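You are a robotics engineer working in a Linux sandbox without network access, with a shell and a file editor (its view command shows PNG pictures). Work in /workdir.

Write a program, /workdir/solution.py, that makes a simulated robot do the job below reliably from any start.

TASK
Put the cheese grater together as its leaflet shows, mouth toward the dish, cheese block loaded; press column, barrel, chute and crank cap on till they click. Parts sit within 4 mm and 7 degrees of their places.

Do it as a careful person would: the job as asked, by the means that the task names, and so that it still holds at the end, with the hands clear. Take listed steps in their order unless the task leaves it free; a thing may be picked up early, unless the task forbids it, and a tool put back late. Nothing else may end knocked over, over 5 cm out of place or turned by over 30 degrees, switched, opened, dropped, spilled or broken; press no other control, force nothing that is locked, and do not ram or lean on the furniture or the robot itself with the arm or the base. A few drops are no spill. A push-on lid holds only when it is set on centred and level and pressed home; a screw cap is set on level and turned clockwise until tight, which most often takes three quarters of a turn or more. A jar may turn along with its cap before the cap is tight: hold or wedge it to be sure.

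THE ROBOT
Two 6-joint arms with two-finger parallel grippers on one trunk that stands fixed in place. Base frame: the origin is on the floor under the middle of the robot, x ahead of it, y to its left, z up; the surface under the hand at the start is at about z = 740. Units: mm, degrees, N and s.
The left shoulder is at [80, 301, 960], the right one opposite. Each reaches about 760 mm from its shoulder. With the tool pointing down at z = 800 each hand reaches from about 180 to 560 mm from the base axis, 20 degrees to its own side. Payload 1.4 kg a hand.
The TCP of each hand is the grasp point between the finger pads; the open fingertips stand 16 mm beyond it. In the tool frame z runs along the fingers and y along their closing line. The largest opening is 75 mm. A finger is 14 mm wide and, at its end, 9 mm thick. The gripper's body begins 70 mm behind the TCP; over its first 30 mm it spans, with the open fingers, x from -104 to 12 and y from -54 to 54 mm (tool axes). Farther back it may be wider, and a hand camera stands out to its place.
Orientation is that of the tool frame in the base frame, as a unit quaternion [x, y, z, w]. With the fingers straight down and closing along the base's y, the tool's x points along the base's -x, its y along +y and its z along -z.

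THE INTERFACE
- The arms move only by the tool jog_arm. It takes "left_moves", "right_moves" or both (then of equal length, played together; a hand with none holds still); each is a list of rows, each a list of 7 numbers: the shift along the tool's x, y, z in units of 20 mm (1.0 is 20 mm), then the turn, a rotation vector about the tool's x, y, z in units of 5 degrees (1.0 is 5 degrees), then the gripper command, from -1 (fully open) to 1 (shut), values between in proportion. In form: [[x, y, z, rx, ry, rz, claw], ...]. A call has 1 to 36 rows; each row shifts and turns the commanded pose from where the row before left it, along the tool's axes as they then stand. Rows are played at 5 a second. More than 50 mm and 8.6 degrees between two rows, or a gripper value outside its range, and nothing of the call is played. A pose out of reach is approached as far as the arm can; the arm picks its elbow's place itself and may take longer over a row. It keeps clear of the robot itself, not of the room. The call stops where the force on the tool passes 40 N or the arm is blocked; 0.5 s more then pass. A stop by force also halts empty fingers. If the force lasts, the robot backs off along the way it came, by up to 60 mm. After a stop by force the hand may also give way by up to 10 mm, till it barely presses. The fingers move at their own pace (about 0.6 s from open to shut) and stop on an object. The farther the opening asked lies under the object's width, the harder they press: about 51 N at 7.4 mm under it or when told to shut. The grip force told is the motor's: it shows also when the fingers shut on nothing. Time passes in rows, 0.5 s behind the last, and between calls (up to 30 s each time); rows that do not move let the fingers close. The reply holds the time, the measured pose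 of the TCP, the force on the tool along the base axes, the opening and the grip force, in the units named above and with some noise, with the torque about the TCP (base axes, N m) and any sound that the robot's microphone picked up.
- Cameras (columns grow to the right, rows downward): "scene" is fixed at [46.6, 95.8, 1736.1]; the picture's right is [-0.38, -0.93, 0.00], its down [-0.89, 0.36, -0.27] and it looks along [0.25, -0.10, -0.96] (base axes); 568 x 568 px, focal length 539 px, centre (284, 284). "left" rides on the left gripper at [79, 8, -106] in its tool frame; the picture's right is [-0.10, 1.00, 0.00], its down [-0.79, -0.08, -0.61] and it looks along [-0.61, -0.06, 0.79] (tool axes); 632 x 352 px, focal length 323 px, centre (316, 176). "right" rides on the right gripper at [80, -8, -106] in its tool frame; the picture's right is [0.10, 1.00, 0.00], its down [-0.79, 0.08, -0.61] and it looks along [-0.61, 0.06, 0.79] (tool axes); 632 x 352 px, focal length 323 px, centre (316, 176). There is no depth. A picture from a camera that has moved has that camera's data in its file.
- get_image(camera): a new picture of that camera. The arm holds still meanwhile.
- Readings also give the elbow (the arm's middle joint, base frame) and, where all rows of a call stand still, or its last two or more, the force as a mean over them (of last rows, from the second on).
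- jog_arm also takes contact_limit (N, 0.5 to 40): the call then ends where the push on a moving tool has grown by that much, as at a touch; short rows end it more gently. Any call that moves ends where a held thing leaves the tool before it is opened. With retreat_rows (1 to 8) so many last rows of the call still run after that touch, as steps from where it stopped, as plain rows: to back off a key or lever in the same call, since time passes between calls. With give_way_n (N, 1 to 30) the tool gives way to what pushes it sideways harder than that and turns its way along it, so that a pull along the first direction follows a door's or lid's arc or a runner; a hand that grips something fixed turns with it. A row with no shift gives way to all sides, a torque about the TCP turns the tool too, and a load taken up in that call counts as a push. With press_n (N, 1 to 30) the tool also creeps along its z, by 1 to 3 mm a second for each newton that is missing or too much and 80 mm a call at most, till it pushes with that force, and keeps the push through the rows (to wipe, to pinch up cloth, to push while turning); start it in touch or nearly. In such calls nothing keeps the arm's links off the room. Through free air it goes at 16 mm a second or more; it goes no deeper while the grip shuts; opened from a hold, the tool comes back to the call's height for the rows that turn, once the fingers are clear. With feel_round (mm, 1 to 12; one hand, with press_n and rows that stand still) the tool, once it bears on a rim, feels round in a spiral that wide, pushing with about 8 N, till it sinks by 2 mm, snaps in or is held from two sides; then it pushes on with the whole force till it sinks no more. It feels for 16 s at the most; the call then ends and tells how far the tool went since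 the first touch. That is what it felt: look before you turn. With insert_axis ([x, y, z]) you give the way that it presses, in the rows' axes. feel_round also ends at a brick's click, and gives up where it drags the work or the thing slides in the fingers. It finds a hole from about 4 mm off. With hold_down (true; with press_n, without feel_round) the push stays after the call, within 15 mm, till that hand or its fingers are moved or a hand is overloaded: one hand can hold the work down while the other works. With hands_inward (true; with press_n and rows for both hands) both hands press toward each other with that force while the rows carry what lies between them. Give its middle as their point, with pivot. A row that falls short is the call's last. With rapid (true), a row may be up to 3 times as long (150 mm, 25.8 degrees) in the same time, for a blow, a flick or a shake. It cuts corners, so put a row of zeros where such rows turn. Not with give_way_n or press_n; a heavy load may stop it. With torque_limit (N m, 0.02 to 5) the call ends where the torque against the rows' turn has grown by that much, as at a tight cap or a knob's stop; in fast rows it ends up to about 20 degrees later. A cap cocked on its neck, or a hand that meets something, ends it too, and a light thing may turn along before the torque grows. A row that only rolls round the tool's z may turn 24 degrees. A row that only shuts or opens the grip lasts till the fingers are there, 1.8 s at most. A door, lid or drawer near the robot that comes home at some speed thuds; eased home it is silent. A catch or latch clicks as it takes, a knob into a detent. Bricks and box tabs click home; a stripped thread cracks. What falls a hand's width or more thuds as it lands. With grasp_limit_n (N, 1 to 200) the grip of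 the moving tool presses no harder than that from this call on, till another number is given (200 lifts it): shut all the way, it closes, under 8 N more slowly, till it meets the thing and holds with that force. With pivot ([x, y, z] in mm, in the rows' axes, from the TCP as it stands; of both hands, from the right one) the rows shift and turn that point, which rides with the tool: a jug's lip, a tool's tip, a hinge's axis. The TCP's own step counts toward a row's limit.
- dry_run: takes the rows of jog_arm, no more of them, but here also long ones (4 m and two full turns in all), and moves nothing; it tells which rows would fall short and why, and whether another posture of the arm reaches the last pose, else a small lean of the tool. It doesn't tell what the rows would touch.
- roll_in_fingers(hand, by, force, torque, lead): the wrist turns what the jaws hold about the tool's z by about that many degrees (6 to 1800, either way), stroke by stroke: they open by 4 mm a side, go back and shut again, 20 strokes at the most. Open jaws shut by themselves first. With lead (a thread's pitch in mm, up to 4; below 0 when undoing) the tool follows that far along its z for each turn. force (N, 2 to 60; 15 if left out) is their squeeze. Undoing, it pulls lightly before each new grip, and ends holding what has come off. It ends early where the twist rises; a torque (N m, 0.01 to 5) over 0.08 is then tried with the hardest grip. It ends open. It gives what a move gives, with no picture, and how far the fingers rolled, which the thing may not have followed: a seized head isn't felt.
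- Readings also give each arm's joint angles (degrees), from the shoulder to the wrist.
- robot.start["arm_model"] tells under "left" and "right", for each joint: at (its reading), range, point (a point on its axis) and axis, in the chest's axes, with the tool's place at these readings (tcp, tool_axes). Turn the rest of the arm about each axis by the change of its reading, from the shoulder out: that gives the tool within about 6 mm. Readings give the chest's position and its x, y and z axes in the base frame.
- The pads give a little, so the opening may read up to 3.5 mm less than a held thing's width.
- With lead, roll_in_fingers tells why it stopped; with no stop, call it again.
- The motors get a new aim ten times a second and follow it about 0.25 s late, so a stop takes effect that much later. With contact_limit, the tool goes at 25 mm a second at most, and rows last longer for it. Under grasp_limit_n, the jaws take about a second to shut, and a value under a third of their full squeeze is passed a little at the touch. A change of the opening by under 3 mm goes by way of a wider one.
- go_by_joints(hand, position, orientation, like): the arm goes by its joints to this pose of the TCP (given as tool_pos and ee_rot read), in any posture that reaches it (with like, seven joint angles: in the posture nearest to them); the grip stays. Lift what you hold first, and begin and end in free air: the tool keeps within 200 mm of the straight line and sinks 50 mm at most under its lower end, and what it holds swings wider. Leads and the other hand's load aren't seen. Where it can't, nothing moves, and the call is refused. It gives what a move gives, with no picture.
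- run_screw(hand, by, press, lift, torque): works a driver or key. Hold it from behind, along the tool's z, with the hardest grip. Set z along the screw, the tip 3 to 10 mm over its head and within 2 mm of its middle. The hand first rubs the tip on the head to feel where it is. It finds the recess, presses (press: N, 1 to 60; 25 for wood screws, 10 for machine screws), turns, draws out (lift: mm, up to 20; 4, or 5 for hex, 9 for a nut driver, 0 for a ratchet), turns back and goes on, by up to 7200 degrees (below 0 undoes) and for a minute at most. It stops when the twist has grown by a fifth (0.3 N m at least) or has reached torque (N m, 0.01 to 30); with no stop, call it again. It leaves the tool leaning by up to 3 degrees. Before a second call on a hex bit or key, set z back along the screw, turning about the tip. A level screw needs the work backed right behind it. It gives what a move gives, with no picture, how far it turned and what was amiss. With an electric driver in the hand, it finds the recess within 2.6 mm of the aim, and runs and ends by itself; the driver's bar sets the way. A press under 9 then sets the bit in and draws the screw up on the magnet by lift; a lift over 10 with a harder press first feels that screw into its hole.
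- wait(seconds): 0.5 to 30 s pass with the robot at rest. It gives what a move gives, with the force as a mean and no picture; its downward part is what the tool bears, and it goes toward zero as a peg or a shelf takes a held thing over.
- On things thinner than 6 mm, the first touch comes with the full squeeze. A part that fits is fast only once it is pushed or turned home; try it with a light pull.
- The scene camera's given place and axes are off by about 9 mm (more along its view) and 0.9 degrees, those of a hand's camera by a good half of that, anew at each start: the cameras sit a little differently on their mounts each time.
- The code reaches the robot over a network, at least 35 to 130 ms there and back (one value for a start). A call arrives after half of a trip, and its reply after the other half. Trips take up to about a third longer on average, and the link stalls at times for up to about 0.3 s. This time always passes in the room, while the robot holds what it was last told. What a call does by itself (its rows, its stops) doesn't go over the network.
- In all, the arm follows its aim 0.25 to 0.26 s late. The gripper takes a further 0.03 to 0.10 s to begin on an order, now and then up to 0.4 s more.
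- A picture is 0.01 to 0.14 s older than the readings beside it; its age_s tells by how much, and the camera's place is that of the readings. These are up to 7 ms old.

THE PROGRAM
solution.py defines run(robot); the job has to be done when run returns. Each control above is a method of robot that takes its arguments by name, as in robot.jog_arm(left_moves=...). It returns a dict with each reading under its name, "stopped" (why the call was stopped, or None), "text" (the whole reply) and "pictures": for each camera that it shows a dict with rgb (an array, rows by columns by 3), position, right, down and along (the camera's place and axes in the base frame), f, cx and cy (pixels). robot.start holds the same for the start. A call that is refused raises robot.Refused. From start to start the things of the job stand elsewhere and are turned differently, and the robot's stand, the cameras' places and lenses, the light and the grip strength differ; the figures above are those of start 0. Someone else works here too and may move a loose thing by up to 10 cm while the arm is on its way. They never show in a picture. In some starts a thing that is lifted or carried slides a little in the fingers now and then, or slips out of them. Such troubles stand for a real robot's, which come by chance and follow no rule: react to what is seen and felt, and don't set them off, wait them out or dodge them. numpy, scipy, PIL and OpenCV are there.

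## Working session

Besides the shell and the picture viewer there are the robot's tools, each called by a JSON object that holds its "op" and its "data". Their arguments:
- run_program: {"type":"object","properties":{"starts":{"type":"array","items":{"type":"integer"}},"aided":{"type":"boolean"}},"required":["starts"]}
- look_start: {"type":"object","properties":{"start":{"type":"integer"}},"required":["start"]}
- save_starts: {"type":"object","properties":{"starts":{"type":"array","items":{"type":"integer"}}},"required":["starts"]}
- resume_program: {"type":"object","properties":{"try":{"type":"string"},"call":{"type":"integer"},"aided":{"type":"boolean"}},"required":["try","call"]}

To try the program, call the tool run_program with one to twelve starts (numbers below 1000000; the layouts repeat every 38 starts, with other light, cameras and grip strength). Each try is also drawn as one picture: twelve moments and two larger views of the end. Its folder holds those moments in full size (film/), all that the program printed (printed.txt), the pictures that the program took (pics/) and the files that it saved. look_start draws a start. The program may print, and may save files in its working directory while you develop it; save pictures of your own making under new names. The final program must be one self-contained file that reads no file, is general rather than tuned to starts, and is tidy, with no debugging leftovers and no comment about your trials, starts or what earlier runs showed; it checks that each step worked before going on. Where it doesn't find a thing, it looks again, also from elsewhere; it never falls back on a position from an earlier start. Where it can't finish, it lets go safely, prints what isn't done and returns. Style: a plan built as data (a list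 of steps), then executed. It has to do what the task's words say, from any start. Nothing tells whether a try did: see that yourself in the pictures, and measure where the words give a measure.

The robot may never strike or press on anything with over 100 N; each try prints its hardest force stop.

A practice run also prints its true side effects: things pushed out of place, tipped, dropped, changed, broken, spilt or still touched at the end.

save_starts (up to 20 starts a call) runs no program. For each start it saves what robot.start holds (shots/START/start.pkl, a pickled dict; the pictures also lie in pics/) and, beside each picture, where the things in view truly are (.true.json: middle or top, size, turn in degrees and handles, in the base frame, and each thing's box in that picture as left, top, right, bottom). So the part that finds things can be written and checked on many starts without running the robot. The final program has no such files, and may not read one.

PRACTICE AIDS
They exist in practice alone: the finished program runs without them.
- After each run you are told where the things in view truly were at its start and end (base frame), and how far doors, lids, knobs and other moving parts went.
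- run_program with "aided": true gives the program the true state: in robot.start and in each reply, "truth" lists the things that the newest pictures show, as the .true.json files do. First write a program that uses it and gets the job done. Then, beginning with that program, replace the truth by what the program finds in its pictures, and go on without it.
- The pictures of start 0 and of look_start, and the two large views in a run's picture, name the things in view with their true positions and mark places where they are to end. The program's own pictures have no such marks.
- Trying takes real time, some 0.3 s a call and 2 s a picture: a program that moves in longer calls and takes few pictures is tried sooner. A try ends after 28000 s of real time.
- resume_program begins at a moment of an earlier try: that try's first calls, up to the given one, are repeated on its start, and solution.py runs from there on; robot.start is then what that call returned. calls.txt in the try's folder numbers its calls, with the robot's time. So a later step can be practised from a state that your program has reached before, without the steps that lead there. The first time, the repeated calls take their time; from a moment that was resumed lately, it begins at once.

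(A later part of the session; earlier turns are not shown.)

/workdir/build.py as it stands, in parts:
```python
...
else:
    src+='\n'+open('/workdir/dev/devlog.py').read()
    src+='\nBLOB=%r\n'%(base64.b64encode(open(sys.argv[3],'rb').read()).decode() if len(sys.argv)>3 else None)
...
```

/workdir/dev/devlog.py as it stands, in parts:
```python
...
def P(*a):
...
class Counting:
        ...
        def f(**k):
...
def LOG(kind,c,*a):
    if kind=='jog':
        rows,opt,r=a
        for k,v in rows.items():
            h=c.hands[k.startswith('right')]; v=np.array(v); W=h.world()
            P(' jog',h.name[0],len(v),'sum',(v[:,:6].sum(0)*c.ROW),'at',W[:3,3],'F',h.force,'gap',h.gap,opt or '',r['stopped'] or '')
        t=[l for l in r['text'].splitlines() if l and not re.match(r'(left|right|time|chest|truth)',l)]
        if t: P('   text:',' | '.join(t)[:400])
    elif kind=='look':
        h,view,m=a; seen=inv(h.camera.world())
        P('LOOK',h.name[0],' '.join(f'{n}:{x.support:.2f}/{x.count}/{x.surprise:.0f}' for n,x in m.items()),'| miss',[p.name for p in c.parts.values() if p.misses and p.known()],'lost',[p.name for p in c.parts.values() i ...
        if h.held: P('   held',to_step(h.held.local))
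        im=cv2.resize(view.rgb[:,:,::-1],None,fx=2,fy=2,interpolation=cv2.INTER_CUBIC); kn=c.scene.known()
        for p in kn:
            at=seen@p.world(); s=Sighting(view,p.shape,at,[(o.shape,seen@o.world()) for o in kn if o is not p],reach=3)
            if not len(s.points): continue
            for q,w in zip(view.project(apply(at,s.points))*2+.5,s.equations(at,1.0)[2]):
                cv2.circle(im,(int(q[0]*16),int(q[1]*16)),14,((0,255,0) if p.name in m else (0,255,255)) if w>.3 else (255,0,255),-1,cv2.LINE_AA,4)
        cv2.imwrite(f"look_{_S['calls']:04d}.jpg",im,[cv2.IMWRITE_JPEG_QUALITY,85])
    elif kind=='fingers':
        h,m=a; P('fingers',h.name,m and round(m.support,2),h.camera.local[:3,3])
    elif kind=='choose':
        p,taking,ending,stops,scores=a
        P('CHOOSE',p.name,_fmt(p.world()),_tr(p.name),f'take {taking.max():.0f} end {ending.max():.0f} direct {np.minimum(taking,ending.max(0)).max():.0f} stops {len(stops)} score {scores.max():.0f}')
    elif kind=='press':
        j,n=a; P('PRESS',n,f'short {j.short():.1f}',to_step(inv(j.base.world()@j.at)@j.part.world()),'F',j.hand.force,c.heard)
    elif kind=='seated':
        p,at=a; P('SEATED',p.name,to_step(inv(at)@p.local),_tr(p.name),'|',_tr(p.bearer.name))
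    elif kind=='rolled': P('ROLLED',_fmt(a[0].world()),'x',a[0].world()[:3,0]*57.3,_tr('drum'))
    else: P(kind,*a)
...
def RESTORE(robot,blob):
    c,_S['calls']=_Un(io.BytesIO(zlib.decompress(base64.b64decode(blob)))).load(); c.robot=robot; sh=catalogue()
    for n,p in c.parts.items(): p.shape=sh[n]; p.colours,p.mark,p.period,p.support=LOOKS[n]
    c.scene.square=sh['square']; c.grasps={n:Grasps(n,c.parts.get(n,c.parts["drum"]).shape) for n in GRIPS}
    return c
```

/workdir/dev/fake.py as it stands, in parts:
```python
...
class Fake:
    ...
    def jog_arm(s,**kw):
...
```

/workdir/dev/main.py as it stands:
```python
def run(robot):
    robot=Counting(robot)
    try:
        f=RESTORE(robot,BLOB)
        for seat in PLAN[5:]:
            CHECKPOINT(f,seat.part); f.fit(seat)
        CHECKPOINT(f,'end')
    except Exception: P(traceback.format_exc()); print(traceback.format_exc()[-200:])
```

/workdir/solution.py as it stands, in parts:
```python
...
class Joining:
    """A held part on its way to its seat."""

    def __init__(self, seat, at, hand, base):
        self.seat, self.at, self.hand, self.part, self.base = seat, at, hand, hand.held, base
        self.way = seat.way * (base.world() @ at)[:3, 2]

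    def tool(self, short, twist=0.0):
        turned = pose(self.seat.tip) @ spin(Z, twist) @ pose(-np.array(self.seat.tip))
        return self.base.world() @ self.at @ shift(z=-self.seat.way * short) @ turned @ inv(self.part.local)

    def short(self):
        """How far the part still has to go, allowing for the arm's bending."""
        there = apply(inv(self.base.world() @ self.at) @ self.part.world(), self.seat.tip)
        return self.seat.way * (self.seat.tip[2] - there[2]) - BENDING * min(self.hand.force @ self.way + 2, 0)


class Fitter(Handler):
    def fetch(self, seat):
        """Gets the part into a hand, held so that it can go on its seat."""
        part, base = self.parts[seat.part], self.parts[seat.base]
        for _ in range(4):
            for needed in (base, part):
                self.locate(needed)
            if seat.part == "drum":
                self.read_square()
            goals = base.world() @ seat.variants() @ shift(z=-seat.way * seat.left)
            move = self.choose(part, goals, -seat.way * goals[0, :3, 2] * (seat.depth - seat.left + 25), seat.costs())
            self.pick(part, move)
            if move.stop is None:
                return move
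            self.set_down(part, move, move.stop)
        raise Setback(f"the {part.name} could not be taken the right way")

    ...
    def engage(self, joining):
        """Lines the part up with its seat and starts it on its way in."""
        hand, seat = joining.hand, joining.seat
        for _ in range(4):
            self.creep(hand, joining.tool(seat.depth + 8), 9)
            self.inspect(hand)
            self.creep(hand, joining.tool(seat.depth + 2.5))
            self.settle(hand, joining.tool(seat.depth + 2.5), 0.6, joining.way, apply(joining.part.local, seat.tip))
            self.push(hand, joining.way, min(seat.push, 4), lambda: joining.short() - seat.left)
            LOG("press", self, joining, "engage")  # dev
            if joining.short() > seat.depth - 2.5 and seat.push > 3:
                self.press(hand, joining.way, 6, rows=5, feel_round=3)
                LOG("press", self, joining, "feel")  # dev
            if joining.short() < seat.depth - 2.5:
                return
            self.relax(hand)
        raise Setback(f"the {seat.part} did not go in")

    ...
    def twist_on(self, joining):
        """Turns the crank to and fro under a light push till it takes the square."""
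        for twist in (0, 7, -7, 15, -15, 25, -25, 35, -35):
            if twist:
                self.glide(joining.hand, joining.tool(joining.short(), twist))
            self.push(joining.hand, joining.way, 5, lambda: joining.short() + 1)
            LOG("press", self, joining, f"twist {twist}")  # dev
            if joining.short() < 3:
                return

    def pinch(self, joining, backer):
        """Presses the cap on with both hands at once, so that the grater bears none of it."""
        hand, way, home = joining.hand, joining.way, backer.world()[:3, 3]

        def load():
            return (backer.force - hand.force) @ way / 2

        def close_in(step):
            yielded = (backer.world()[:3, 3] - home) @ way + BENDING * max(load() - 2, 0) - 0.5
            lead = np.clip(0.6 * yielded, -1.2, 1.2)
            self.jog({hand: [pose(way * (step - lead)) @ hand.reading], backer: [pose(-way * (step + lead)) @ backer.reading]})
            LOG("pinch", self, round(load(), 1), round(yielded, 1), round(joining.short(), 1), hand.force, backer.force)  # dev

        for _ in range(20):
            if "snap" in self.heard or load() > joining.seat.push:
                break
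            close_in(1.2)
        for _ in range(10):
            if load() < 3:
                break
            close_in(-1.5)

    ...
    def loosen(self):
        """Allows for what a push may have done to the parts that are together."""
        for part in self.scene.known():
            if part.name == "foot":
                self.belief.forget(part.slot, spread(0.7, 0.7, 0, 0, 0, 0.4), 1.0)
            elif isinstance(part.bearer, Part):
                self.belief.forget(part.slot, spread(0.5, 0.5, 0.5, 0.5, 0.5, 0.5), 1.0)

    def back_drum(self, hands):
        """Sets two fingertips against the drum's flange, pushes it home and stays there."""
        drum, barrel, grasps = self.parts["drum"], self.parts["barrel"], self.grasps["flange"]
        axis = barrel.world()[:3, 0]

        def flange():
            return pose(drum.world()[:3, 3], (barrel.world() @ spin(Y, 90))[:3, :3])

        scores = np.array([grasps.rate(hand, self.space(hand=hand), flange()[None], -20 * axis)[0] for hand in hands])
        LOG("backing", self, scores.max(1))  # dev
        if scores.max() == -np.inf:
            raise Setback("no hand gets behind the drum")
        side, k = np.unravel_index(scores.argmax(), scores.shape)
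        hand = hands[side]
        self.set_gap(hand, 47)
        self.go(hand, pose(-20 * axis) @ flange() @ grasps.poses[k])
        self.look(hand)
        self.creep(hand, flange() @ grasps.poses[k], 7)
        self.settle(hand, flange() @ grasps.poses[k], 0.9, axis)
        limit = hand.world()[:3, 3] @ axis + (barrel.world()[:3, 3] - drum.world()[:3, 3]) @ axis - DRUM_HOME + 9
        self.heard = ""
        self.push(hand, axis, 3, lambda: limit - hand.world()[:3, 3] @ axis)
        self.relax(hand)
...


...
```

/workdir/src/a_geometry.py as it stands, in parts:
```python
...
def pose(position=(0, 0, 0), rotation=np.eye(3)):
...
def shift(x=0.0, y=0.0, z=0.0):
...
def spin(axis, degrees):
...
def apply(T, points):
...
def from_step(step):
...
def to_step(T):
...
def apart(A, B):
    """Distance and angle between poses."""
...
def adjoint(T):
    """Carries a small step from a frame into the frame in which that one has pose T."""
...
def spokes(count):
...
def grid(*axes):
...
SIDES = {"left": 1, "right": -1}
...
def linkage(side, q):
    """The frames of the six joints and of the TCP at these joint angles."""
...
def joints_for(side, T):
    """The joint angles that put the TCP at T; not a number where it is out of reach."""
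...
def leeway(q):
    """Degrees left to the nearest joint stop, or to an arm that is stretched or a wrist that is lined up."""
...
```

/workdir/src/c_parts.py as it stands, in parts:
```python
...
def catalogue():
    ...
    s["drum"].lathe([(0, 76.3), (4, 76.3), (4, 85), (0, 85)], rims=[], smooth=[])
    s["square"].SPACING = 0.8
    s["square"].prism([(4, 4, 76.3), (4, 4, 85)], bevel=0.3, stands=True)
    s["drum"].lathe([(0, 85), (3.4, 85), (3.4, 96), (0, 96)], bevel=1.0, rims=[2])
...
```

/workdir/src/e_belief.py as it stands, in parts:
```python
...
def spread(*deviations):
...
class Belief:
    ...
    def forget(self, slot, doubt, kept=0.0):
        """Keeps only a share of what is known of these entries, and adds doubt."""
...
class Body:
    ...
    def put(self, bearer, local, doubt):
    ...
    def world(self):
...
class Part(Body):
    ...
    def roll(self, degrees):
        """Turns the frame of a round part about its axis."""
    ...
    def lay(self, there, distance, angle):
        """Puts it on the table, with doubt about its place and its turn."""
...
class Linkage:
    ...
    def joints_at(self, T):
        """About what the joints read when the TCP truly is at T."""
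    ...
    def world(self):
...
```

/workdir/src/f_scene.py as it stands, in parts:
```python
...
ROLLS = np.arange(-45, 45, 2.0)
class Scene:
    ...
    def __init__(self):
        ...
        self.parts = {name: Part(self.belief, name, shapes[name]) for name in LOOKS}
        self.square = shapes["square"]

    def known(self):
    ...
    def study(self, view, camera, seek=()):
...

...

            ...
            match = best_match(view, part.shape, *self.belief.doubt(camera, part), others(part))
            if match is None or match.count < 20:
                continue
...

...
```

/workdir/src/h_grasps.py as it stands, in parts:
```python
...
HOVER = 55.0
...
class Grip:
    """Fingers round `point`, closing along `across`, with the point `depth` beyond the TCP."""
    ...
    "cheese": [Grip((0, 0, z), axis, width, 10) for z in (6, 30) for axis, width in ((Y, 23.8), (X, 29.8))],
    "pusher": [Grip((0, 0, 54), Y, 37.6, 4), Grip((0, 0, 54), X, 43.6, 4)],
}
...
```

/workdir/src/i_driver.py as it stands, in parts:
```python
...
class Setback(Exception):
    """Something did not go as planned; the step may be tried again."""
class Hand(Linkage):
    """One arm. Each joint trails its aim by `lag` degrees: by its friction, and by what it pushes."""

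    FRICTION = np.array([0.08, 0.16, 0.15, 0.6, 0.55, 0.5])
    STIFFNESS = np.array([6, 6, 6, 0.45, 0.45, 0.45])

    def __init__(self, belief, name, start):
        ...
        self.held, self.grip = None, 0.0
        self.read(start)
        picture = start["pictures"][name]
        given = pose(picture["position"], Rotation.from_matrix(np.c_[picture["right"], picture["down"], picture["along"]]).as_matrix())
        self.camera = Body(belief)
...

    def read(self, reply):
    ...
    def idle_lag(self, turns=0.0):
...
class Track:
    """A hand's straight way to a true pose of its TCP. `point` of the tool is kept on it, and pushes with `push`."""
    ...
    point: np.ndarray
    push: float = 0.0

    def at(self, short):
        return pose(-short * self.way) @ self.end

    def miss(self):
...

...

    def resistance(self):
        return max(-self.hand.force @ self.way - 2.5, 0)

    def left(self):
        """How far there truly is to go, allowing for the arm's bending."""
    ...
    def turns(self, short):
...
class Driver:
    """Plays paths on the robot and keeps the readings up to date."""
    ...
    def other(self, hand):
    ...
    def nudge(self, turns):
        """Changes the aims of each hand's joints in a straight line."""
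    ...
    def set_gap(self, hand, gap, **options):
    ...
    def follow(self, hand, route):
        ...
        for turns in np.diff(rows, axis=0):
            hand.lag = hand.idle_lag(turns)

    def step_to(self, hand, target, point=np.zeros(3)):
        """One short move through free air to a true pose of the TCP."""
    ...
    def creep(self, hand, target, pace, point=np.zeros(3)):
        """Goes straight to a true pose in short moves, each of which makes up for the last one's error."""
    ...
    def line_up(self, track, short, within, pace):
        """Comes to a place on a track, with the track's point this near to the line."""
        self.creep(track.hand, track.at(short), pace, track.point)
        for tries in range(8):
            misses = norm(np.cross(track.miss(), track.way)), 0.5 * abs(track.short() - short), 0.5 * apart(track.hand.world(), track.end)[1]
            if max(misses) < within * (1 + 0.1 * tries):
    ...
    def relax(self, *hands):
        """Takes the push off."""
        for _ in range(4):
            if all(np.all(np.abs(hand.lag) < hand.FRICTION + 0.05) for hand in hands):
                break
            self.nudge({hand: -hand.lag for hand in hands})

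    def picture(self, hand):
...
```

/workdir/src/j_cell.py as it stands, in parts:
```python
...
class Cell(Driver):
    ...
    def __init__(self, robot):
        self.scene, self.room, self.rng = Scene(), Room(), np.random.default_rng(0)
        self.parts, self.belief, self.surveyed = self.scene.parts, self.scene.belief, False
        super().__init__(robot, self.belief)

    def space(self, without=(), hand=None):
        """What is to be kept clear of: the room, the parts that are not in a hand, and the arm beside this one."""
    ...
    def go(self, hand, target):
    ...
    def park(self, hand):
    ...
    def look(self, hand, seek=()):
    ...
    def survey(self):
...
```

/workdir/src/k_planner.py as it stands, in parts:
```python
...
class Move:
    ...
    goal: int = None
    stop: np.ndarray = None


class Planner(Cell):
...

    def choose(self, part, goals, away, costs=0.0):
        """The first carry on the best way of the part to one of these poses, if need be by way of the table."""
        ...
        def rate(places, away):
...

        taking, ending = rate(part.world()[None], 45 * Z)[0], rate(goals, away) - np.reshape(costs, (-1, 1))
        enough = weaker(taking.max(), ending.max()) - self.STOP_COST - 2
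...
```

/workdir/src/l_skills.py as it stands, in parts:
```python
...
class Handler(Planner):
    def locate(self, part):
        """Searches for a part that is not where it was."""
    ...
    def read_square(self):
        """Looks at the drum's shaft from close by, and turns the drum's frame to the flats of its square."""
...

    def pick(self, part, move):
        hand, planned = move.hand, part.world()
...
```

```bash
cd /workdir; python - <<'EOF'
p='src/i_driver.py'; s=open(p).read()
s=s.replace('''    push: float = 0.0

    def at''','''    push: float = 0.0
    idle: float = 2.5

    def at''')
s=s.replace("return max(-self.hand.force @ self.way - 2.5, 0)","return max(-self.hand.force @ self.way - self.idle, 0)")
s=s.replace('''        self.creep(track.hand, track.at(short), pace, track.point)
''','''        self.creep(track.hand, track.at(short), pace, track.point)
        track.idle += min(track.resistance(), 6)
''')
s=s.replace('''        for _ in range(4):
            if all(np.all(np.abs(hand.lag) < hand.FRICTION + 0.05) for hand in hands):
                break
            self.nudge({hand: -hand.lag for hand in hands})
''','''        for share in (0.5, 0.7, 1, 1, 1):
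            if all(np.all(np.abs(hand.lag) < hand.FRICTION + 0.08) for hand in hands):
                break
            self.nudge({hand: -share * hand.lag for hand in hands})
''')
s=s.replace('''        self.read(start)
        picture''','''        self.read(start)
        self.haven = self.world()
        picture''')
s=s.replace('''            hand.lag = hand.idle_lag(turns)
''','''            hand.lag = hand.idle_lag(turns)
        hand.haven = hand.world()
''')
s=s.replace('''    """One arm. Each joint trails its aim by `lag` degrees: by its friction, and by what it pushes."""''','''    """One arm. Each joint trails its aim by `lag` degrees: by its friction, and by what it pushes.

    `haven` is a pose in free air to which the hand can go straight back."""''')
open(p,'w').write(s)

p='src/l_skills.py'; s=open(p).read()
s=s[:s.index("    def pick(self")]+'''    def seize(self, part, move):
        """Brings the fingers round a part, looking on the way, and shuts them."""
        hand, planned = move.hand, part.world()

        def track():
            end = part.world() @ move.grasp
            return Track(hand, end, end[:3, 2], np.zeros(3))

        self.park(self.other(hand))
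        self.set_gap(hand, move.gap)
        self.go(hand, track().at(HOVER))
        for back, seek in ((24, [part.name] * (part.name != "drum" and part.bearer is None)), (0, [])):
            if part.name not in self.look(hand, seek) or np.any(np.array(apart(planned, part.world())) > 12):
                raise Setback(f"the {part.name} is not where it was")
            self.line_up(track(), back, 2.0 if back else 0.9, 16 if back else 8)
        self.set_gap(hand, 0, grasp_limit_n=SQUEEZE.get(part.name, 200))
        if not -5 < hand.gap - move.width < 3:
            self.set_gap(hand, move.gap)
            raise Setback(f"the {part.name} was not caught")
        held = inv(hand.world()) @ part.world()
        hand.held, hand.grip, self.move = part, hand.gap, move
        part.put(hand, shift(y=-(held @ move.grasp)[1, 3]) @ held, spread(1, 1, 1, 1.5, 1.5, 1.5))

    def pick(self, part, move, away):
        self.seize(part, move)
        move.hand.haven = pose(away) @ move.hand.world()
        self.creep(move.hand, move.hand.haven, 23)
        self.inspect(move.hand)

    def check_grip(self, hand):
        part = hand.held
        if hand.gap < hand.grip - 2.5:
            hand.held = part.bearer = part.local = None
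            self.scene.fallen.add(part)
            raise Setback(f"the {part.name} slipped from the fingers")

    def inspect(self, hand):
        """Looks at what the hand holds, and at what lies beyond."""
        part = hand.held
        self.check_grip(hand)
        for slide in (1.2, 5):
            into = adjoint(inv(part.local))
            self.belief.forget(part.slot, into @ spread(slide, 0.2, slide, 0.3, 2 * slide, 0.3) @ into.T, 1.0)
            matches = self.look(hand)
            if part.name in matches:
                return matches
        raise Setback(f"the {part.name} is not seen in the fingers")

    def release(self, move):
        hand = move.hand
        self.set_gap(hand, min(move.gap, move.width + 16))
        hand.held, hand.haven = None, hand.world() @ shift(z=-HOVER)

    def withdraw(self, hand):
        if apart(hand.world(), hand.haven)[0] > 4:
            self.creep(hand, hand.haven, 19)

    def set_down(self, part, move, there):
        hand = move.hand

        def track():
            return Track(hand, there @ inv(part.local), -Z, apply(part.local, part.shape.middle))

        self.go(hand, track().at(45))
        self.inspect(hand)
        down = track()
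        self.line_up(down, 3, 1.5, 14)
        self.slide(down, -4, 2, 2)
        self.relax(hand)
        self.release(move)
        part.lay(there, 3, 3)
        self.withdraw(hand)
        self.look(hand, [part.name] * (part.name != "drum"))
'''
open(p,'w').write(s)

p='src/f_scene.py'; s=open(p).read()
s=s.replace('''        self.square = shapes["square"]
''','''        self.square, self.fallen = shapes["square"], set()
''')
s=s.replace("if match is None or match.count < 20:","if match is None or match.count < (12 if part.bearer else 20):")
open(p,'w').write(s)
p='src/c_parts.py'; s=open(p).read()
s=s.replace('''    s["square"].SPACING = 0.8
''','''    s["square"].SPACING, s["cap"].SPACING = 0.8, 1.3
''')
open(p,'w').write(s)
EOF
cat > src/m_fitting.py <<'EOF'
# ---------------------------------------------------------------- putting the parts together

class Joining:
    """A held part on its way to its seat."""

    def __init__(self, seat, at, hand, base):
        self.seat, self.at, self.hand, self.part, self.base = seat, at, hand, hand.held, base
        self.aside, self.twist, self.backing = np.zeros(3), 0.0, None

    def track(self):
        there, tip = self.base.world() @ self.at, np.array(self.seat.tip, float)
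        end = there @ pose(tip + self.aside) @ spin(Z, self.twist) @ pose(-tip) @ inv(self.part.local)
        return Track(self.hand, end, self.seat.way * there[:3, 2], apply(self.part.local, tip))


class Fitter(Handler):
    SEARCH = np.vstack([np.zeros((2, 3)), 1.3 * spokes(4), 2.4 * spokes(6)[[1, 4, 2, 5, 0, 3]]])

    def fetch(self, seat):
        """Gets the part into a hand, held so that it can go on its seat."""
        part, base = self.parts[seat.part], self.parts[seat.base]
        for _ in range(5):
            for needed in (base, part):
                self.locate(needed)
            if seat.part == "drum":
                self.read_square()
            goals = base.world() @ seat.variants() @ shift(z=-seat.way * seat.left)
            away = -seat.way * goals[0, :3, 2] * (seat.depth - seat.left + 25)
            lift = away if part.bearer else 45 * Z
            move = self.choose(part, lift, goals, away, seat.costs(self.grasps[part.name].poses))
            move.origin = None if part.bearer else part.world()
            self.pick(part, move, lift)
            if move.stop is None:
                return move
            self.set_down(part, move, move.stop)
        raise Setback(f"the {part.name} could not be taken the right way")

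    def engage(self, joining):
        """Lines the part up with its seat and takes it in as far as a light push does."""
        hand, seat = joining.hand, joining.seat
        for joining.aside in self.SEARCH:
            self.creep(hand, joining.track().at(seat.depth + 9), 9)
            self.inspect(hand)
            if not joining.base.known():
                raise Setback(f"the {seat.base} is not where it was")
            track = joining.track()
            self.line_up(track, seat.depth + 2, 0.6, 3.6)
            LOG("press", self, joining, "lined")  # dev
            self.slide(track, seat.depth - 5, 3.5, 1.5)
            if track.left() < seat.depth - 3:
                self.slide(track, seat.left, 4, 3 if seat.left else 2)
                LOG("press", self, joining, "engaged")  # dev
                return track
            LOG("press", self, joining, "missed")  # dev
            self.relax(hand)
        raise Setback(f"the {seat.part} did not go in")

    def lower(self, joining, track):
        """Lets the part come to rest."""
        if not joining.seat.left:
            self.slide(track, -3, 4, 1.5)
        return track

    def drive(self, joining, track):
        """Presses harder and harder till this part has clicked, and any that had come undone below it."""
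        for _ in range(4):
            if self.clicks - self.pops <= self.snaps or track.left() > 2.5:
                self.slide(track, -4, joining.seat.push, 1.2)
        return track

    def twist_on(self, joining, track):
        """Tries the crank at other turns till it takes the square, and then turns it to hang down."""
        for twist in (7, -7, 14, -14, 22, -22, 32, -32, 42, None):
            if track.left() < 4:
                break
            if twist is None:
                raise Setback("the crank did not take the square")
            self.relax(joining.hand)
            joining.twist = twist
            track = joining.track()
            self.line_up(track, 10.5, 0.8, 3)
            self.slide(track, 0, 4, 1.5)
            LOG("press", self, joining, f"twist {twist}")  # dev
        self.slide(track, -1.5, 4, 1.5)
        self.relax(joining.hand)
        joining.base.roll(joining.twist)
        down = -joining.base.world()[2, :2]
        joining.twist = np.clip(np.degrees(np.arctan2(down[1], down[0])), -25, 25)
        upright = joining.track()
        if leeway(joining.hand.joints_at(np.array([upright.end, upright.end @ shift(z=-HOVER)]))).min() > 2:
            self.creep(joining.hand, upright.at(track.short()), 3, track.point)
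            joining.base.roll(joining.twist)
        joining.twist = 0
        return joining.track()

    def pinch(self, joining, track):
        """Presses the cap on with both hands at once, so that the grater bears none of it."""
        backing, clicks = joining.backing, self.clicks
        home = backing.short()
        for push in np.arange(2, joining.seat.push, 1.5):
            if self.clicks > joining.clicks and track.left() < 3:
                break
            track.push = backing.push = push
            self.nudge({track.hand: track.turns(track.short() - 0.5), backing.hand: backing.turns(home - BENDING * push)})
            LOG("slide", self, track)  # dev
            LOG("slide", self, backing)  # dev
        self.relax(track.hand, backing.hand)
        return track

    def fit(self, seat):
        move = self.fetch(seat)
        hand, part, base = move.hand, self.parts[seat.part], self.parts[seat.base]
        joining = Joining(seat, seat.variants()[move.goal], hand, base)
        self.go(hand, joining.track().at(seat.depth + 25))
        self.inspect(hand)
        if seat.base == "drum":
            joining.backing = self.back_drum([self.other(hand)])
        joining.clicks = self.clicks
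        track = getattr(self, seat.finish)(joining, self.engage(joining))
        LOG("press", self, joining, "finished")  # dev
        self.relax(hand)
        LOG("press", self, joining, "relaxed")  # dev
        short = track.short() * (seat.part != "cheese")
        part.put(base, joining.at @ shift(z=-seat.way * short), spread(1, 1, 2, 1.5, 1.5, 3))
        self.release(move)
        self.snaps += seat.push > 10
        self.withdraw(hand)
        if seat.part == "drum":
            self.look(hand)
            hand = self.back_drum(self.hands).hand
        for either in self.hands:
            self.withdraw(either)
        self.loosen()
        self.look(hand)
        LOG("seated", self, part, joining.at)  # dev
        if seat.part == "drum":
            self.read_square()

    def loosen(self):
        """Allows for what a push may have done to the parts that are together."""
        for part in self.scene.known():
            if part.name == "foot":
                self.belief.forget(part.slot, spread(0.7, 0.7, 0, 0, 0, 0.4), 1.0)
            elif isinstance(part.bearer, Part):
                self.belief.forget(part.slot, spread(0.5, 0.5, 0.5, 0.5, 0.5, 0.5), 1.0)

    def back_drum(self, hands):
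        """Sets two fingertips against the drum's flange, pushes it home and stays there."""
        drum, barrel, grasps = self.parts["drum"], self.parts["barrel"], self.grasps["flange"]
        axis = barrel.world()[:3, 0]

        def flange():
            return pose(drum.world()[:3, 3], (barrel.world() @ spin(Y, 90))[:3, :3])

        scores = np.array([grasps.rate(hand, self.space(hand=hand), flange()[None], -20 * axis)[0] for hand in hands])
        LOG("backing", self, scores.max(1))  # dev
        if scores.max() == -np.inf:
            raise Setback("no hand gets behind the drum")
        side, k = np.unravel_index(scores.argmax(), scores.shape)
        hand = hands[side]
        self.set_gap(hand, 47)
        self.go(hand, pose(-20 * axis) @ flange() @ grasps.poses[k])
        self.look(hand)
        track = Track(hand, flange() @ grasps.poses[k], axis, 16 * Z)
        self.line_up(track, 0, 0.9, 7)
        self.slide(track, drum.local[0, 3] + DRUM_HOME - 9, 3, 1.3)
        self.relax(hand)
        drum.local[0, 3] = -DRUM_HOME
        self.belief.forget(drum.slot, spread(0.5, 0.5, 2, 0.5, 0.5, 0), 1.0)
        return track
EOF
python - <<'EOF'
p='/workdir/src/k_planner.py'; s=open(p).read()
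s=s.replace("    stop: np.ndarray = None\n","    stop: np.ndarray = None\n    origin: np.ndarray = None\n")
s=s.replace("def choose(self, part, goals, away, costs=0.0):","def choose(self, part, lift, goals, away, costs):")
s=s.replace("rate(part.world()[None], 45 * Z)[0], rate(goals, away) - np.reshape(costs, (-1, 1))","rate(part.world()[None], lift)[0], rate(goals, away) - np.tile(costs, 2)")
open(p,'w').write(s)
p='/workdir/src/j_cell.py'; s=open(p).read()
s=s.replace("self.parts, self.belief, self.surveyed = self.scene.parts, self.scene.belief, False\n","self.parts, self.belief, self.surveyed = self.scene.parts, self.scene.belief, False\n        self.snaps, self.move = 0, None\n")
open(p,'w').write(s)
p='/workdir/src/h_grasps.py'; s=open(p).read()
s=s.replace('''"pusher": [Grip((0, 0, 54), Y, 37.6, 4), Grip((0, 0, 54), X, 43.6, 4)],''','''"pusher": [Grip((0, 0, 54), Y, 37.6, 4), Grip((0, 0, 54), X, 43.6, 4), Grip((0, 0, 28), Y, 26.2, 8), Grip((0, 0, 28), X, 31.6, 8)],''')
open(p,'w').write(s)
p='/workdir/dev/devlog.py'; s=open(p).read()
s=s.replace('''        j,n=a; P('PRESS',n,f'short {j.short():.1f}',to_step(inv(j.base.world()@j.at)@j.part.world()),'F',j.hand.force,c.heard)''','''        j,n=a; P('PRESS',n,j.part.name,f'left {j.track().left():.1f}',to_step(inv(j.base.world()@j.at)@j.part.world()),'F',j.hand.force,'clicks',c.clicks,c.pops)
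    elif kind=='slide':
        t,=a; P('  slide',t.hand.name[0],f'short {t.short():.1f} left {t.left():.1f} push {t.push:.1f} res {-t.hand.force@t.way:.1f} side',t.miss()-t.way*t.short(),'F',t.hand.force,'lag',t.hand.lag)
    elif kind=='step':
        h,t,p=a; P('  step',h.name[0],'miss',apply(t,p)-apply(h.world(),p),f'{apart(t,h.world())[1]:.1f}','lag',h.lag)''')
s=s.replace("    c.scene.square=sh['square'];","    PATCH(c,robot); c.scene.square=sh['square'];")
s+='''def PATCH(c,robot):
    for k,v in dict(clicks=0,pops=0,snaps=0,move=None).items(): c.__dict__.setdefault(k,v)
    c.scene.__dict__.setdefault('fallen',set())
    for h in c.hands:
        for k,v in dict(lag=np.zeros(6),haven=h.world(),angles=np.delete(robot.start[h.name+'_joint angles'],2) if h.name+'_joint angles' in robot.start else h.q).items(): h.__dict__.setdefault(k,v)
'''
open(p,'w').write(s)
EOF
cat > src/z_main.py <<'EOF'
# ---------------------------------------------------------------- the job

@dataclass
class Seat:
    """Where a part goes on its base, and how."""
    part: str
    base: str
    at: np.ndarray
    period: float
    depth: float
    finish: str
    push: float = 0
    way: int = -1
    left: float = 0
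    tip: tuple = (0, 0, 0)
    play: tuple = (0,)

    def variants(self):
        return self.at @ spin(Z, grid(np.arange(0, 360, self.period), self.play).sum(1))

    def costs(self, grasps):
        """For each variant and grasp: for being turned, for a seat out of the camera's sight, and for pushing askew."""
        ahead = apply(inv(grasps), self.tip + 15 * self.way * Z) - (80, 0, -106)
        blind = np.clip(np.degrees(np.arctan2(ahead[:, 0], ahead[:, 2])) + 14, 0, 20) * (self.way < 0)
        askew = np.degrees(np.arccos(np.clip(self.way * grasps[:, 2, 2], -1, 1)))
        return 0.6 * np.abs(grid(np.arange(0, 360, self.period), self.play)[:, 1:]) + 0.5 * blind + 0.002 * self.push * askew


BENDING, DRUM_HOME = 0.15, 41.4
SQUEEZE = {"cheese": 15, "dish": 20}
PLAN = [
    Seat("dish", "foot", shift(-35.5, 0, 13.1), 30, 5, "lower"),
    Seat("column", "foot", shift(45, 0, 17.6), 90, 19, "drive", 28),
    Seat("barrel", "foot", shift(41, 0, 71.6), 360, 15, "drive", 28),
    Seat("drum", "barrel", shift(-41.4, 0, 48) @ spin(Y, 90), 90, 60, "lower", 0, 1, 9, (0, 0, 68), (0, 5, -5, 12, -12, 25, -25)),
    Seat("crank", "drum", shift(25.2, 0, 76.3), 360, 20, "twist_on", tip=(-25.2, 0, 0)),
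    Seat("cap", "drum", shift(z=87), 30, 9, "pinch", 24),
    Seat("chute", "barrel", shift(4, 0, 76), 180, 10, "drive", 28),
    Seat("cheese", "chute", shift(z=-3), 180, 46, "lower", left=24),
    Seat("pusher", "chute", shift(z=33), 180, 10, "lower"),
]


def run(robot):
    fitter = Fitter(robot)
    fitter.survey()
    for seat in PLAN:
        fitter.fit(seat)
EOF
sed -i 's/ jog\\|   held/ jog\\|   held\\|  step\\|  slide/' dev/lg.sh; cat dev/fake.py; python build.py dev dev/main.py runs/015_start0/ck_cap.bin
```

```text
# smoke test: kinematic fake robot, truth-seeded belief
import sys,os,pickle,json,time; sys.path.insert(0,'/workdir'); os.makedirs('/tmp/fk',exist_ok=True); os.chdir('/tmp/fk')
from solution import *
import solution
def true_pose(t): return standing(t['centre'][0],t['centre'][1],t['yaw'])
def layout(s):
    d=[t for c in ('scene','left','right') for t in json.load(open(f'/workdir/shots/{s}/pics/000_{c}.true.json'))['things']]
    T={solution._NAMES.get(t['name'],t['name']):true_pose(t) for t in d}; T['hopper']=T['mill hopper']@shift(-35); room=Room()
    room.wall=T['hopper'][1,3]+708; room.leaflet=T['hopper'][0,3]+35+230; room.mill=T['hopper'][1,3]-80
    return {n:T[n] for n in LOOKS},room
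class Fake:
    Refused=RuntimeError
    def __init__(s,k):
        s.start=pickle.load(open(f'/workdir/shots/{k}/start.pkl','rb')); s.r={k:v for k,v in s.start.items()}; s.r['text']=''; s.r['stopped']=None; s.width={}
    def jog_arm(s,**kw):
        for h in SIDES:
            if h+'_moves' in kw:
                T=pose(s.r[h+'_tool_pos'],Rotation.from_quat(s.r[h+'_ee_rot']).as_matrix()); assert 0<len(kw[h+'_moves'])<=36
                for row in kw[h+'_moves']:
                    st=np.array(row[:6])*Driver.ROW; assert norm(st[:3])<=50 and norm(st[3:])<=8.6,st
                    T=T@from_step(st)
                s.r[h+'_tool_pos']=list(T[:3,3]); s.r[h+'_ee_rot']=list(Rotation.from_matrix(T[:3,:3]).as_quat()); s.r[h+'_finger_gap']=max((1-row[6])*37.5,s.width.get(h,0))
        return s.r
    def get_image(s,camera): return s.r
def seeded(k):
    f=Fitter(Counting(Fake(k))); T,f.room=layout(k)
    for n,p in f.parts.items(): p.lay(T[n],1,1)
    f.surveyed=True; pl=[T[n][:2,3] for n in T if n!='hopper']; f.span=np.min(pl,0),np.max(pl,0)
    f.look=lambda hand,seek=():{n:None for n in f.parts}
    pick=f.pick
    def p2(part,move): f.robot.r.width[move.hand.name]=move.width; pick(part,move); f.robot.r.width={}
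    f.pick=p2; f.view=None; f.scene.square_scores=lambda *a:1.0*(np.abs(ROLLS-1)<.5)
    def press(hand,way,n,**k): f.glide(hand,pose(way*(2 if n<5 else 0))@hand.world())
    f.press=press
    return f
if __name__=='__main__':
    f=Fitter(Counting(Fake(0))); t=time.time(); f.look=lambda *a:{}; f.sweep(lambda:False,0); print('sweep',time.time()-t); f.find_fingers(f.hands[0]); Cell.look(f,f.hands[0])
    for k in (0,):
        f=seeded(k)
        for seat in PLAN: t=time.time(); f.fit(seat); f.parts[seat.part].put(f.parts[seat.base],seat.at,spread(1,1,1,1,1,1)); print(seat.part,time.time()-t)
    del f.look,f.pick,f.press,f.scene.square_scores; CHECKPOINT(f,'x'); g=RESTORE(None,base64.b64encode(open('ck_x.bin','rb').read())); print(g.parts['column'].world(),os.path.getsize('ck_x.bin'))
1911 lines
```

```bash
cd /workdir; python - <<'EOF'
p='dev/fake.py'; s=open(p).read()
a=s.index("    def jog_arm"); b=s.index("    def get_image")
s=s[:a]+'''    def jog_arm(s,**kw):
        for h in SIDES:
            if h+'_moves' in kw:
                T=pose(s.r[h+'_tool_pos'],Rotation.from_quat(s.r[h+'_ee_rot']).as_matrix()); assert 0<len(kw[h+'_moves'])<=36
                q=joints_for(SIDES[h],T); C=s.cmd.get(h,T); H=np.array([.1,.2,.12,.7,.5,.6])
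                for row in kw[h+'_moves']:
                    st=np.array(row[:6])*Driver.ROW; assert norm(st[:3])<=50 and norm(st[3:])<=8.6,st
                    C=C@from_step(st); c=joints_for(SIDES[h],C); q=np.clip(q,c-H,c+H)
                s.cmd[h]=C; T=linkage(SIDES[h],q)[-1]; s.r[h+'_joint angles']=list(np.insert(q,2,0).round(1))
                if row[6]<1: s.width[h]=0
                s.r[h+'_tool_pos']=list(T[:3,3].round(1)); s.r[h+'_ee_rot']=list(Rotation.from_matrix(T[:3,:3]).as_quat().round(3)); s.r[h+'_finger_gap']=max((1-row[6])*37.5,s.want*(row[6]==1))
        return s.r
'''+s[b:]
s=s.replace("s.width={}\n","s.width={}; s.cmd={}; s.want=0\n",1)
a=s.index("    pick=f.pick"); b=s.index("    return f\n")
s=s[:a]+'''    seize=f.seize
    def p2(part,move): f.robot.r.want=move.width; seize(part,move)
    f.seize=p2; f.view=None; f.scene.square_scores=lambda *a:1.0*(np.abs(ROLLS-1)<.5)
'''+s[b:]
s=s.replace("del f.look,f.pick,f.press,","del f.look,f.seize,")
open(p,'w').write(s)
EOF
export OMP_NUM_THREADS=1 OPENBLAS_NUM_THREADS=1; time python dev/fake.py 2>&1 | tail -20; grep -v ' jog' /tmp/fk/log.txt | sed -n 1,60p | cut -c1-170
```

```text
dish 0.6272082328796387
column 0.5802655220031738
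barrel 0.5053589344024658
drum 4.87354588508606
crank 1.6223690509796143
cap 1.3536772727966309
chute 1.973226547241211
cheese 0.5500826835632324
pusher 0.3441433906555176
Traceback (most recent call last):
  File "/workdir/dev/fake.py", line 42, in <module>
    del f.look,f.seize,f.scene.square_scores; CHECKPOINT(f,'x'); g=RESTORE(None,base64.b64encode(open('ck_x.bin','rb').read())); print(g.parts['column'].world(),os.path.getsize('ck_x.bin'))
                                                                   ~~~~~~~^^^^^^^^^^^^^^^^^^^^^^^^^^^^^^^^^^^^^^^^^^^^^^^^^^^^^
  File "/workdir/solution.py", line 1895, in RESTORE
    PATCH(c,robot); c.scene.square=sh['square']; c.grasps={n:Grasps(n,c.parts.get(n,c.parts["drum"]).shape) for n in GRIPS}
    ~~~~~^^^^^^^^^
  File "/workdir/solution.py", line 1901, in PATCH
    for k,v in dict(lag=np.zeros(6),haven=h.world(),angles=np.delete(robot.start[h.name+'_joint angles'],2) if h.name+'_joint angles' in robot.start else h.q).items(): h.__dict__.setdefault(k,v)
                                                                                                                                         ^^^^^^^^^^^
AttributeError: 'NoneType' object has no attribute 'start'
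[13 0s] fingers left 0.86 [  79.9    9.  -107.7]
[16 0s] fingers left 0.01 [  77.6    4.5 -109.9]
[19 0s] fingers left 0.13 [  77.6    4.5 -109.9]
[21 0s] LOOK l drum:0.63/365/4 dish:0.72/319/1 crank:0.63/188/2 cap:0.90/92/0 | miss [] lost ['foot', 'hopper', 'barrel', 'pusher', 'chute', 'column', 'cheese']
[21 0s] CHOOSE dish [391. 176. 740.] yaw 102 tilt 0  take 37 end 37 direct 37 stops 1 score 37
[25 0s]   step l miss [-0.2 -0.  -0.4] 0.1 lag [ 0.1  0.2  0.2 -0.6 -0.5  0.4]
[26 0s]   step l miss [-0.5  0.1 -0.2] 0.2 lag [ 0.   0.1 -0.1 -0.6 -0.5  0.4]
[27 0s]   step l miss [-0.1  0.5 -0.1] 0.2 lag [ 0.   0.2 -0.1 -0.6 -0.4  0.5]
[28 0s]   step l miss [-0.6  0.3 -0.3] 0.2 lag [ 0.1  0.1 -0.  -0.6 -0.4  0.4]
[29 0s]   step l miss [-0.7  0.  -0.1] 0.3 lag [ 0.1  0.2 -0.  -0.6 -0.5  0.5]
[30 0s]   step l miss [-0.5  0.  -0.2] 0.4 lag [ 0.1  0.1  0.1 -0.6 -0.5  0.4]
[32 0s]   step l miss [-1.4  0.2  0. ] 0.2 lag [ 0.1 -0.3 -0.   0.9 -0.5  0.4]
[33 0s]   step l miss [-0.8  0.5 -0.6] 0.2 lag [-0.1 -0.2 -0.1  0.6 -0.5  0.3]
[35 0s]   step l miss [ 1.  -0.7 -0.1] 0.3 lag [ 0.1  0.2  0.1 -0.8  0.6 -0.4]
[36 0s]   step l miss [ 0.2 -0.1  0.1] 0.1 lag [ 0.   0.1  0.1 -0.6  0.5 -0.5]
[37 0s]   step l miss [ 0.3 -0.2  0.2] 0.1 lag [ 0.1  0.2  0.2 -0.6  0.5 -0.5]
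[38 0s]   step l miss [-0.2 -0.   0. ] 0.1 lag [ 0.1  0.2  0.2 -0.6  0.5 -0.5]
[39 0s]   step l miss [-0.2  0.1  0.1] 0.2 lag [ 0.   0.1  0.1 -0.6  0.4 -0.5]
[39 0s] PRESS lined dish left 6.9 [ 0.2  0.   6.9  0.  -0.1 -0.2] F [-0.1  1.4 -0.2] clicks 0 0
[40 0s]   slide l short 4.9 left 4.9 push 0.0 res -0.2 side [ 0.6 -0.3  0. ] F [-0.1  1.4 -0.2] lag [ 0.   0.1  0.1 -0.6  0.4 -0.4]
[41 0s]   slide l short 3.0 left 3.0 push 0.0 res -0.2 side [ 0.6 -0.3  0. ] F [-0.1  1.4 -0.2] lag [ 0.   0.1  0.1 -0.6  0.5 -0.4]
[42 0s]   slide l short 1.1 left 1.1 push 0.0 res -0.2 side [ 0.8 -0.6  0. ] F [-0.1  1.4 -0.2] lag [ 0.   0.2  0.1 -0.6  0.5 -0.4]
[43 0s]   slide l short -0.1 left -0.1 push 0.0 res -0.2 side [ 0.6 -0.4  0. ] F [-0.1  1.4 -0.2] lag [ 0.   0.2  0.1 -0.6  0.5 -0.4]
[43 0s] PRESS engaged dish left -0.1 [-0.8  0.  -0.1 -0.   0.1 -0.2] F [-0.1  1.4 -0.2] clicks 0 0
[44 0s]   slide l short -1.6 left -1.6 push 0.0 res -0.2 side [ 0.3 -0.1  0. ] F [-0.1  1.4 -0.2] lag [ 0.   0.1  0.1 -0.6  0.5 -0.4]
[45 0s]   slide l short -3.5 left -3.5 push 0.0 res -0.2 side [ 0.5 -0.4  0. ] F [-0.1  1.4 -0.2] lag [-0.   0.1  0.2 -0.6  0.5 -0.4]
[45 0s] PRESS finished dish left -3.5 [-0.7  0.1 -3.5 -0.   0.1 -0.2] F [-0.1  1.4 -0.2] clicks 0 0
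[45 0s] PRESS relaxed dish left -3.5 [-0.7  0.1 -3.5 -0.   0.1 -0.2] F [-0.1  1.4 -0.2] clicks 0 0
[47 0s]   step l miss [-0.5  0.6  0.8] 0.2 lag [-0.1 -0.3 -0.1  0.8  0.5 -0.5]
[48 0s]   step l miss [-0.4  0.1 -0.1] 0.1 lag [-0.1 -0.2 -0.2  0.6  0.5 -0.5]
[49 0s]   step l miss [-0.2 -0.3  0. ] 0.1 lag [-0.1 -0.1 -0.1  0.6  0.5 -0.4]
[49 0s] SEATED dish [ 0.   0.  -3.5  0.   0.  -0. ]  | 
[49 0s] CHOOSE column [254. 239. 740.] yaw 165 tilt 0  take 37 end 37 direct 37 stops 1 score 37
[52 0s]   step l miss [-0.3 -0.1 -0.3] 0.1 lag [ 0.1  0.3  0.1 -0.6  0.6  0.6]
[53 0s]   step l miss [0.1 0.1 0. ] 0.1 lag [ 0.1  0.1  0.2 -0.6  0.6  0.4]
[54 0s]   step l miss [-0.  -0.   0.2] 0.1 lag [ 0.1  0.1  0.1 -0.6  0.5  0.4]
[55 0s]   step l miss [ 0.5 -0.   0.3] 0.2 lag [ 0.1  0.1  0.1 -0.5  0.6  0.4]
[56 0s]   step l miss [ 0.  -0.   0.3] 0.0 lag [-0.   0.1  0.2 -0.5  0.6  0.4]
[57 0s]   step l miss [-0.2 -0.   0.3] 0.1 lag [ 0.1  0.1  0.1 -0.6  0.6  0.4]
[59 0s]   step l miss [-0.6  0.1  0.4] 0.2 lag [ 0.1 -0.3 -0.2  0.9  0.6  0.4]
[60 0s]   step l miss [-0.1  0.1 -0. ] 0.0 lag [ 0.1 -0.2 -0.1  0.5  0.6  0.4]
[62 0s]   step l miss [ 0.7 -1.   0.1] 0.2 lag [ 0.1  0.2  0.1 -0.8 -0.5 -0.5]
[63 0s]   step l miss [ 0.3 -0.3  0.2] 0.1 lag [ 0.   0.1  0.1 -0.6 -0.6 -0.4]
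[64 0s]   step l miss [ 0.6 -0.4  0.6] 0.3 lag [ 0.   0.1  0.  -0.6 -0.5 -0.5]
[65 0s]   step l miss [ 0.8 -0.9  0.8] 0.2 lag [-0.1  0.1  0.  -0.6 -0.5 -0.4]
[66 0s]   step l miss [ 0.8 -0.7  0.7] 0.3 lag [-0.1  0.2  0.  -0.6 -0.5 -0.4]
[67 0s]   step l miss [ 0.2 -0.   0.3] 0.2 lag [-0.1 -0.2 -0.2 -0.6 -0.5 -0.4]
[67 0s] PRESS lined column left 20.7 [-0.2  0.  20.7 -0.   0.1 -0.2] F [-0.1  1.4 -0.2] clicks 0 0
[68 0s]   slide l short 19.2 left 19.2 push 0.0 res -0.2 side [ 0.3 -0.3  0. ] F [-0.1  1.4 -0.2] lag [-0.1  0.2  0.1 -0.6 -0.5 -0.4]
[69 0s]   slide l short 17.9 left 17.9 push 0.0 res -0.2 side [ 0.3 -0.3  0. ] F [-0.1  1.4 -0.2] lag [-0.1  0.2  0.1 -0.6 -0.5 -0.4]
[70 0s]   slide l short 16.3 left 16.3 push 0.0 res -0.2 side [ 0.3 -0.3  0. ] F [-0.1  1.4 -0.2] lag [-0.1  0.2  0.1 -0.6 -0.5 -0.4]
[71 0s]   slide l short 14.8 left 14.8 push 0.0 res -0.2 side [ 0.2 -0.3  0. ] F [-0.1  1.4 -0.2] lag [-0.1  0.2  0.1 -0.6 -0.5 -0.4]
[72 0s]   slide l short 14.1 left 14.1 push 0.0 res -0.2 side [-0.  -0.1  0. ] F [-0.1  1.4 -0.2] lag [-0.1  0.2  0.1 -0.6 -0.5 -0.4]
[73 0s]   slide l short 12.1 left 12.1 push 0.0 res -0.2 side [-0.1 -0.   0. ] F [-0.1  1.4 -0.2] lag [ 0.   0.2  0.  -0.6 -0.5 -0.4]
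[74 0s]   slide l short 9.9 left 9.9 push 0.0 res -0.2 side [ 0.5 -0.8  0. ] F [-0.1  1.4 -0.2] lag [-0.1  0.2  0.1 -0.6 -0.5 -0.4]
[75 0s]   slide l short 7.8 left 7.8 push 0.0 res -0.2 side [ 0.1 -0.2  0. ] F [-0.1  1.4 -0.2] lag [ 0.1  0.1  0.  -0.6 -0.5 -0.4]
[76 0s]   slide l short 5.3 left 5.3 push 0.0 res -0.2 side [ 0.7 -0.9  0. ] F [-0.1  1.4 -0.2] lag [ 0.1  0.2  0.1 -0.6 -0.5 -0.4]
[77 0s]   slide l short 3.4 left 3.4 push 0.0 res -0.2 side [ 0.3 -0.3  0. ] F [-0.1  1.4 -0.2] lag [ 0.1  0.2  0.1 -0.6 -0.5 -0.4]
[78 0s]   slide l short 1.2 left 1.2 push 0.0 res -0.2 side [ 0.3 -0.3  0. ] F [-0.1  1.4 -0.2] lag [ 0.1  0.2  0.1 -0.6 -0.5 -0.4]
[79 0s]   slide l short -0.1 left -0.1 push 0.0 res -0.2 side [ 0.2 -0.2  0. ] F [-0.1  1.4 -0.2] lag [ 0.1  0.2  0.  -0.6 -0.5 -0.4]
real	0m16.917s
user	0m16.272s
sys	0m0.445s
```

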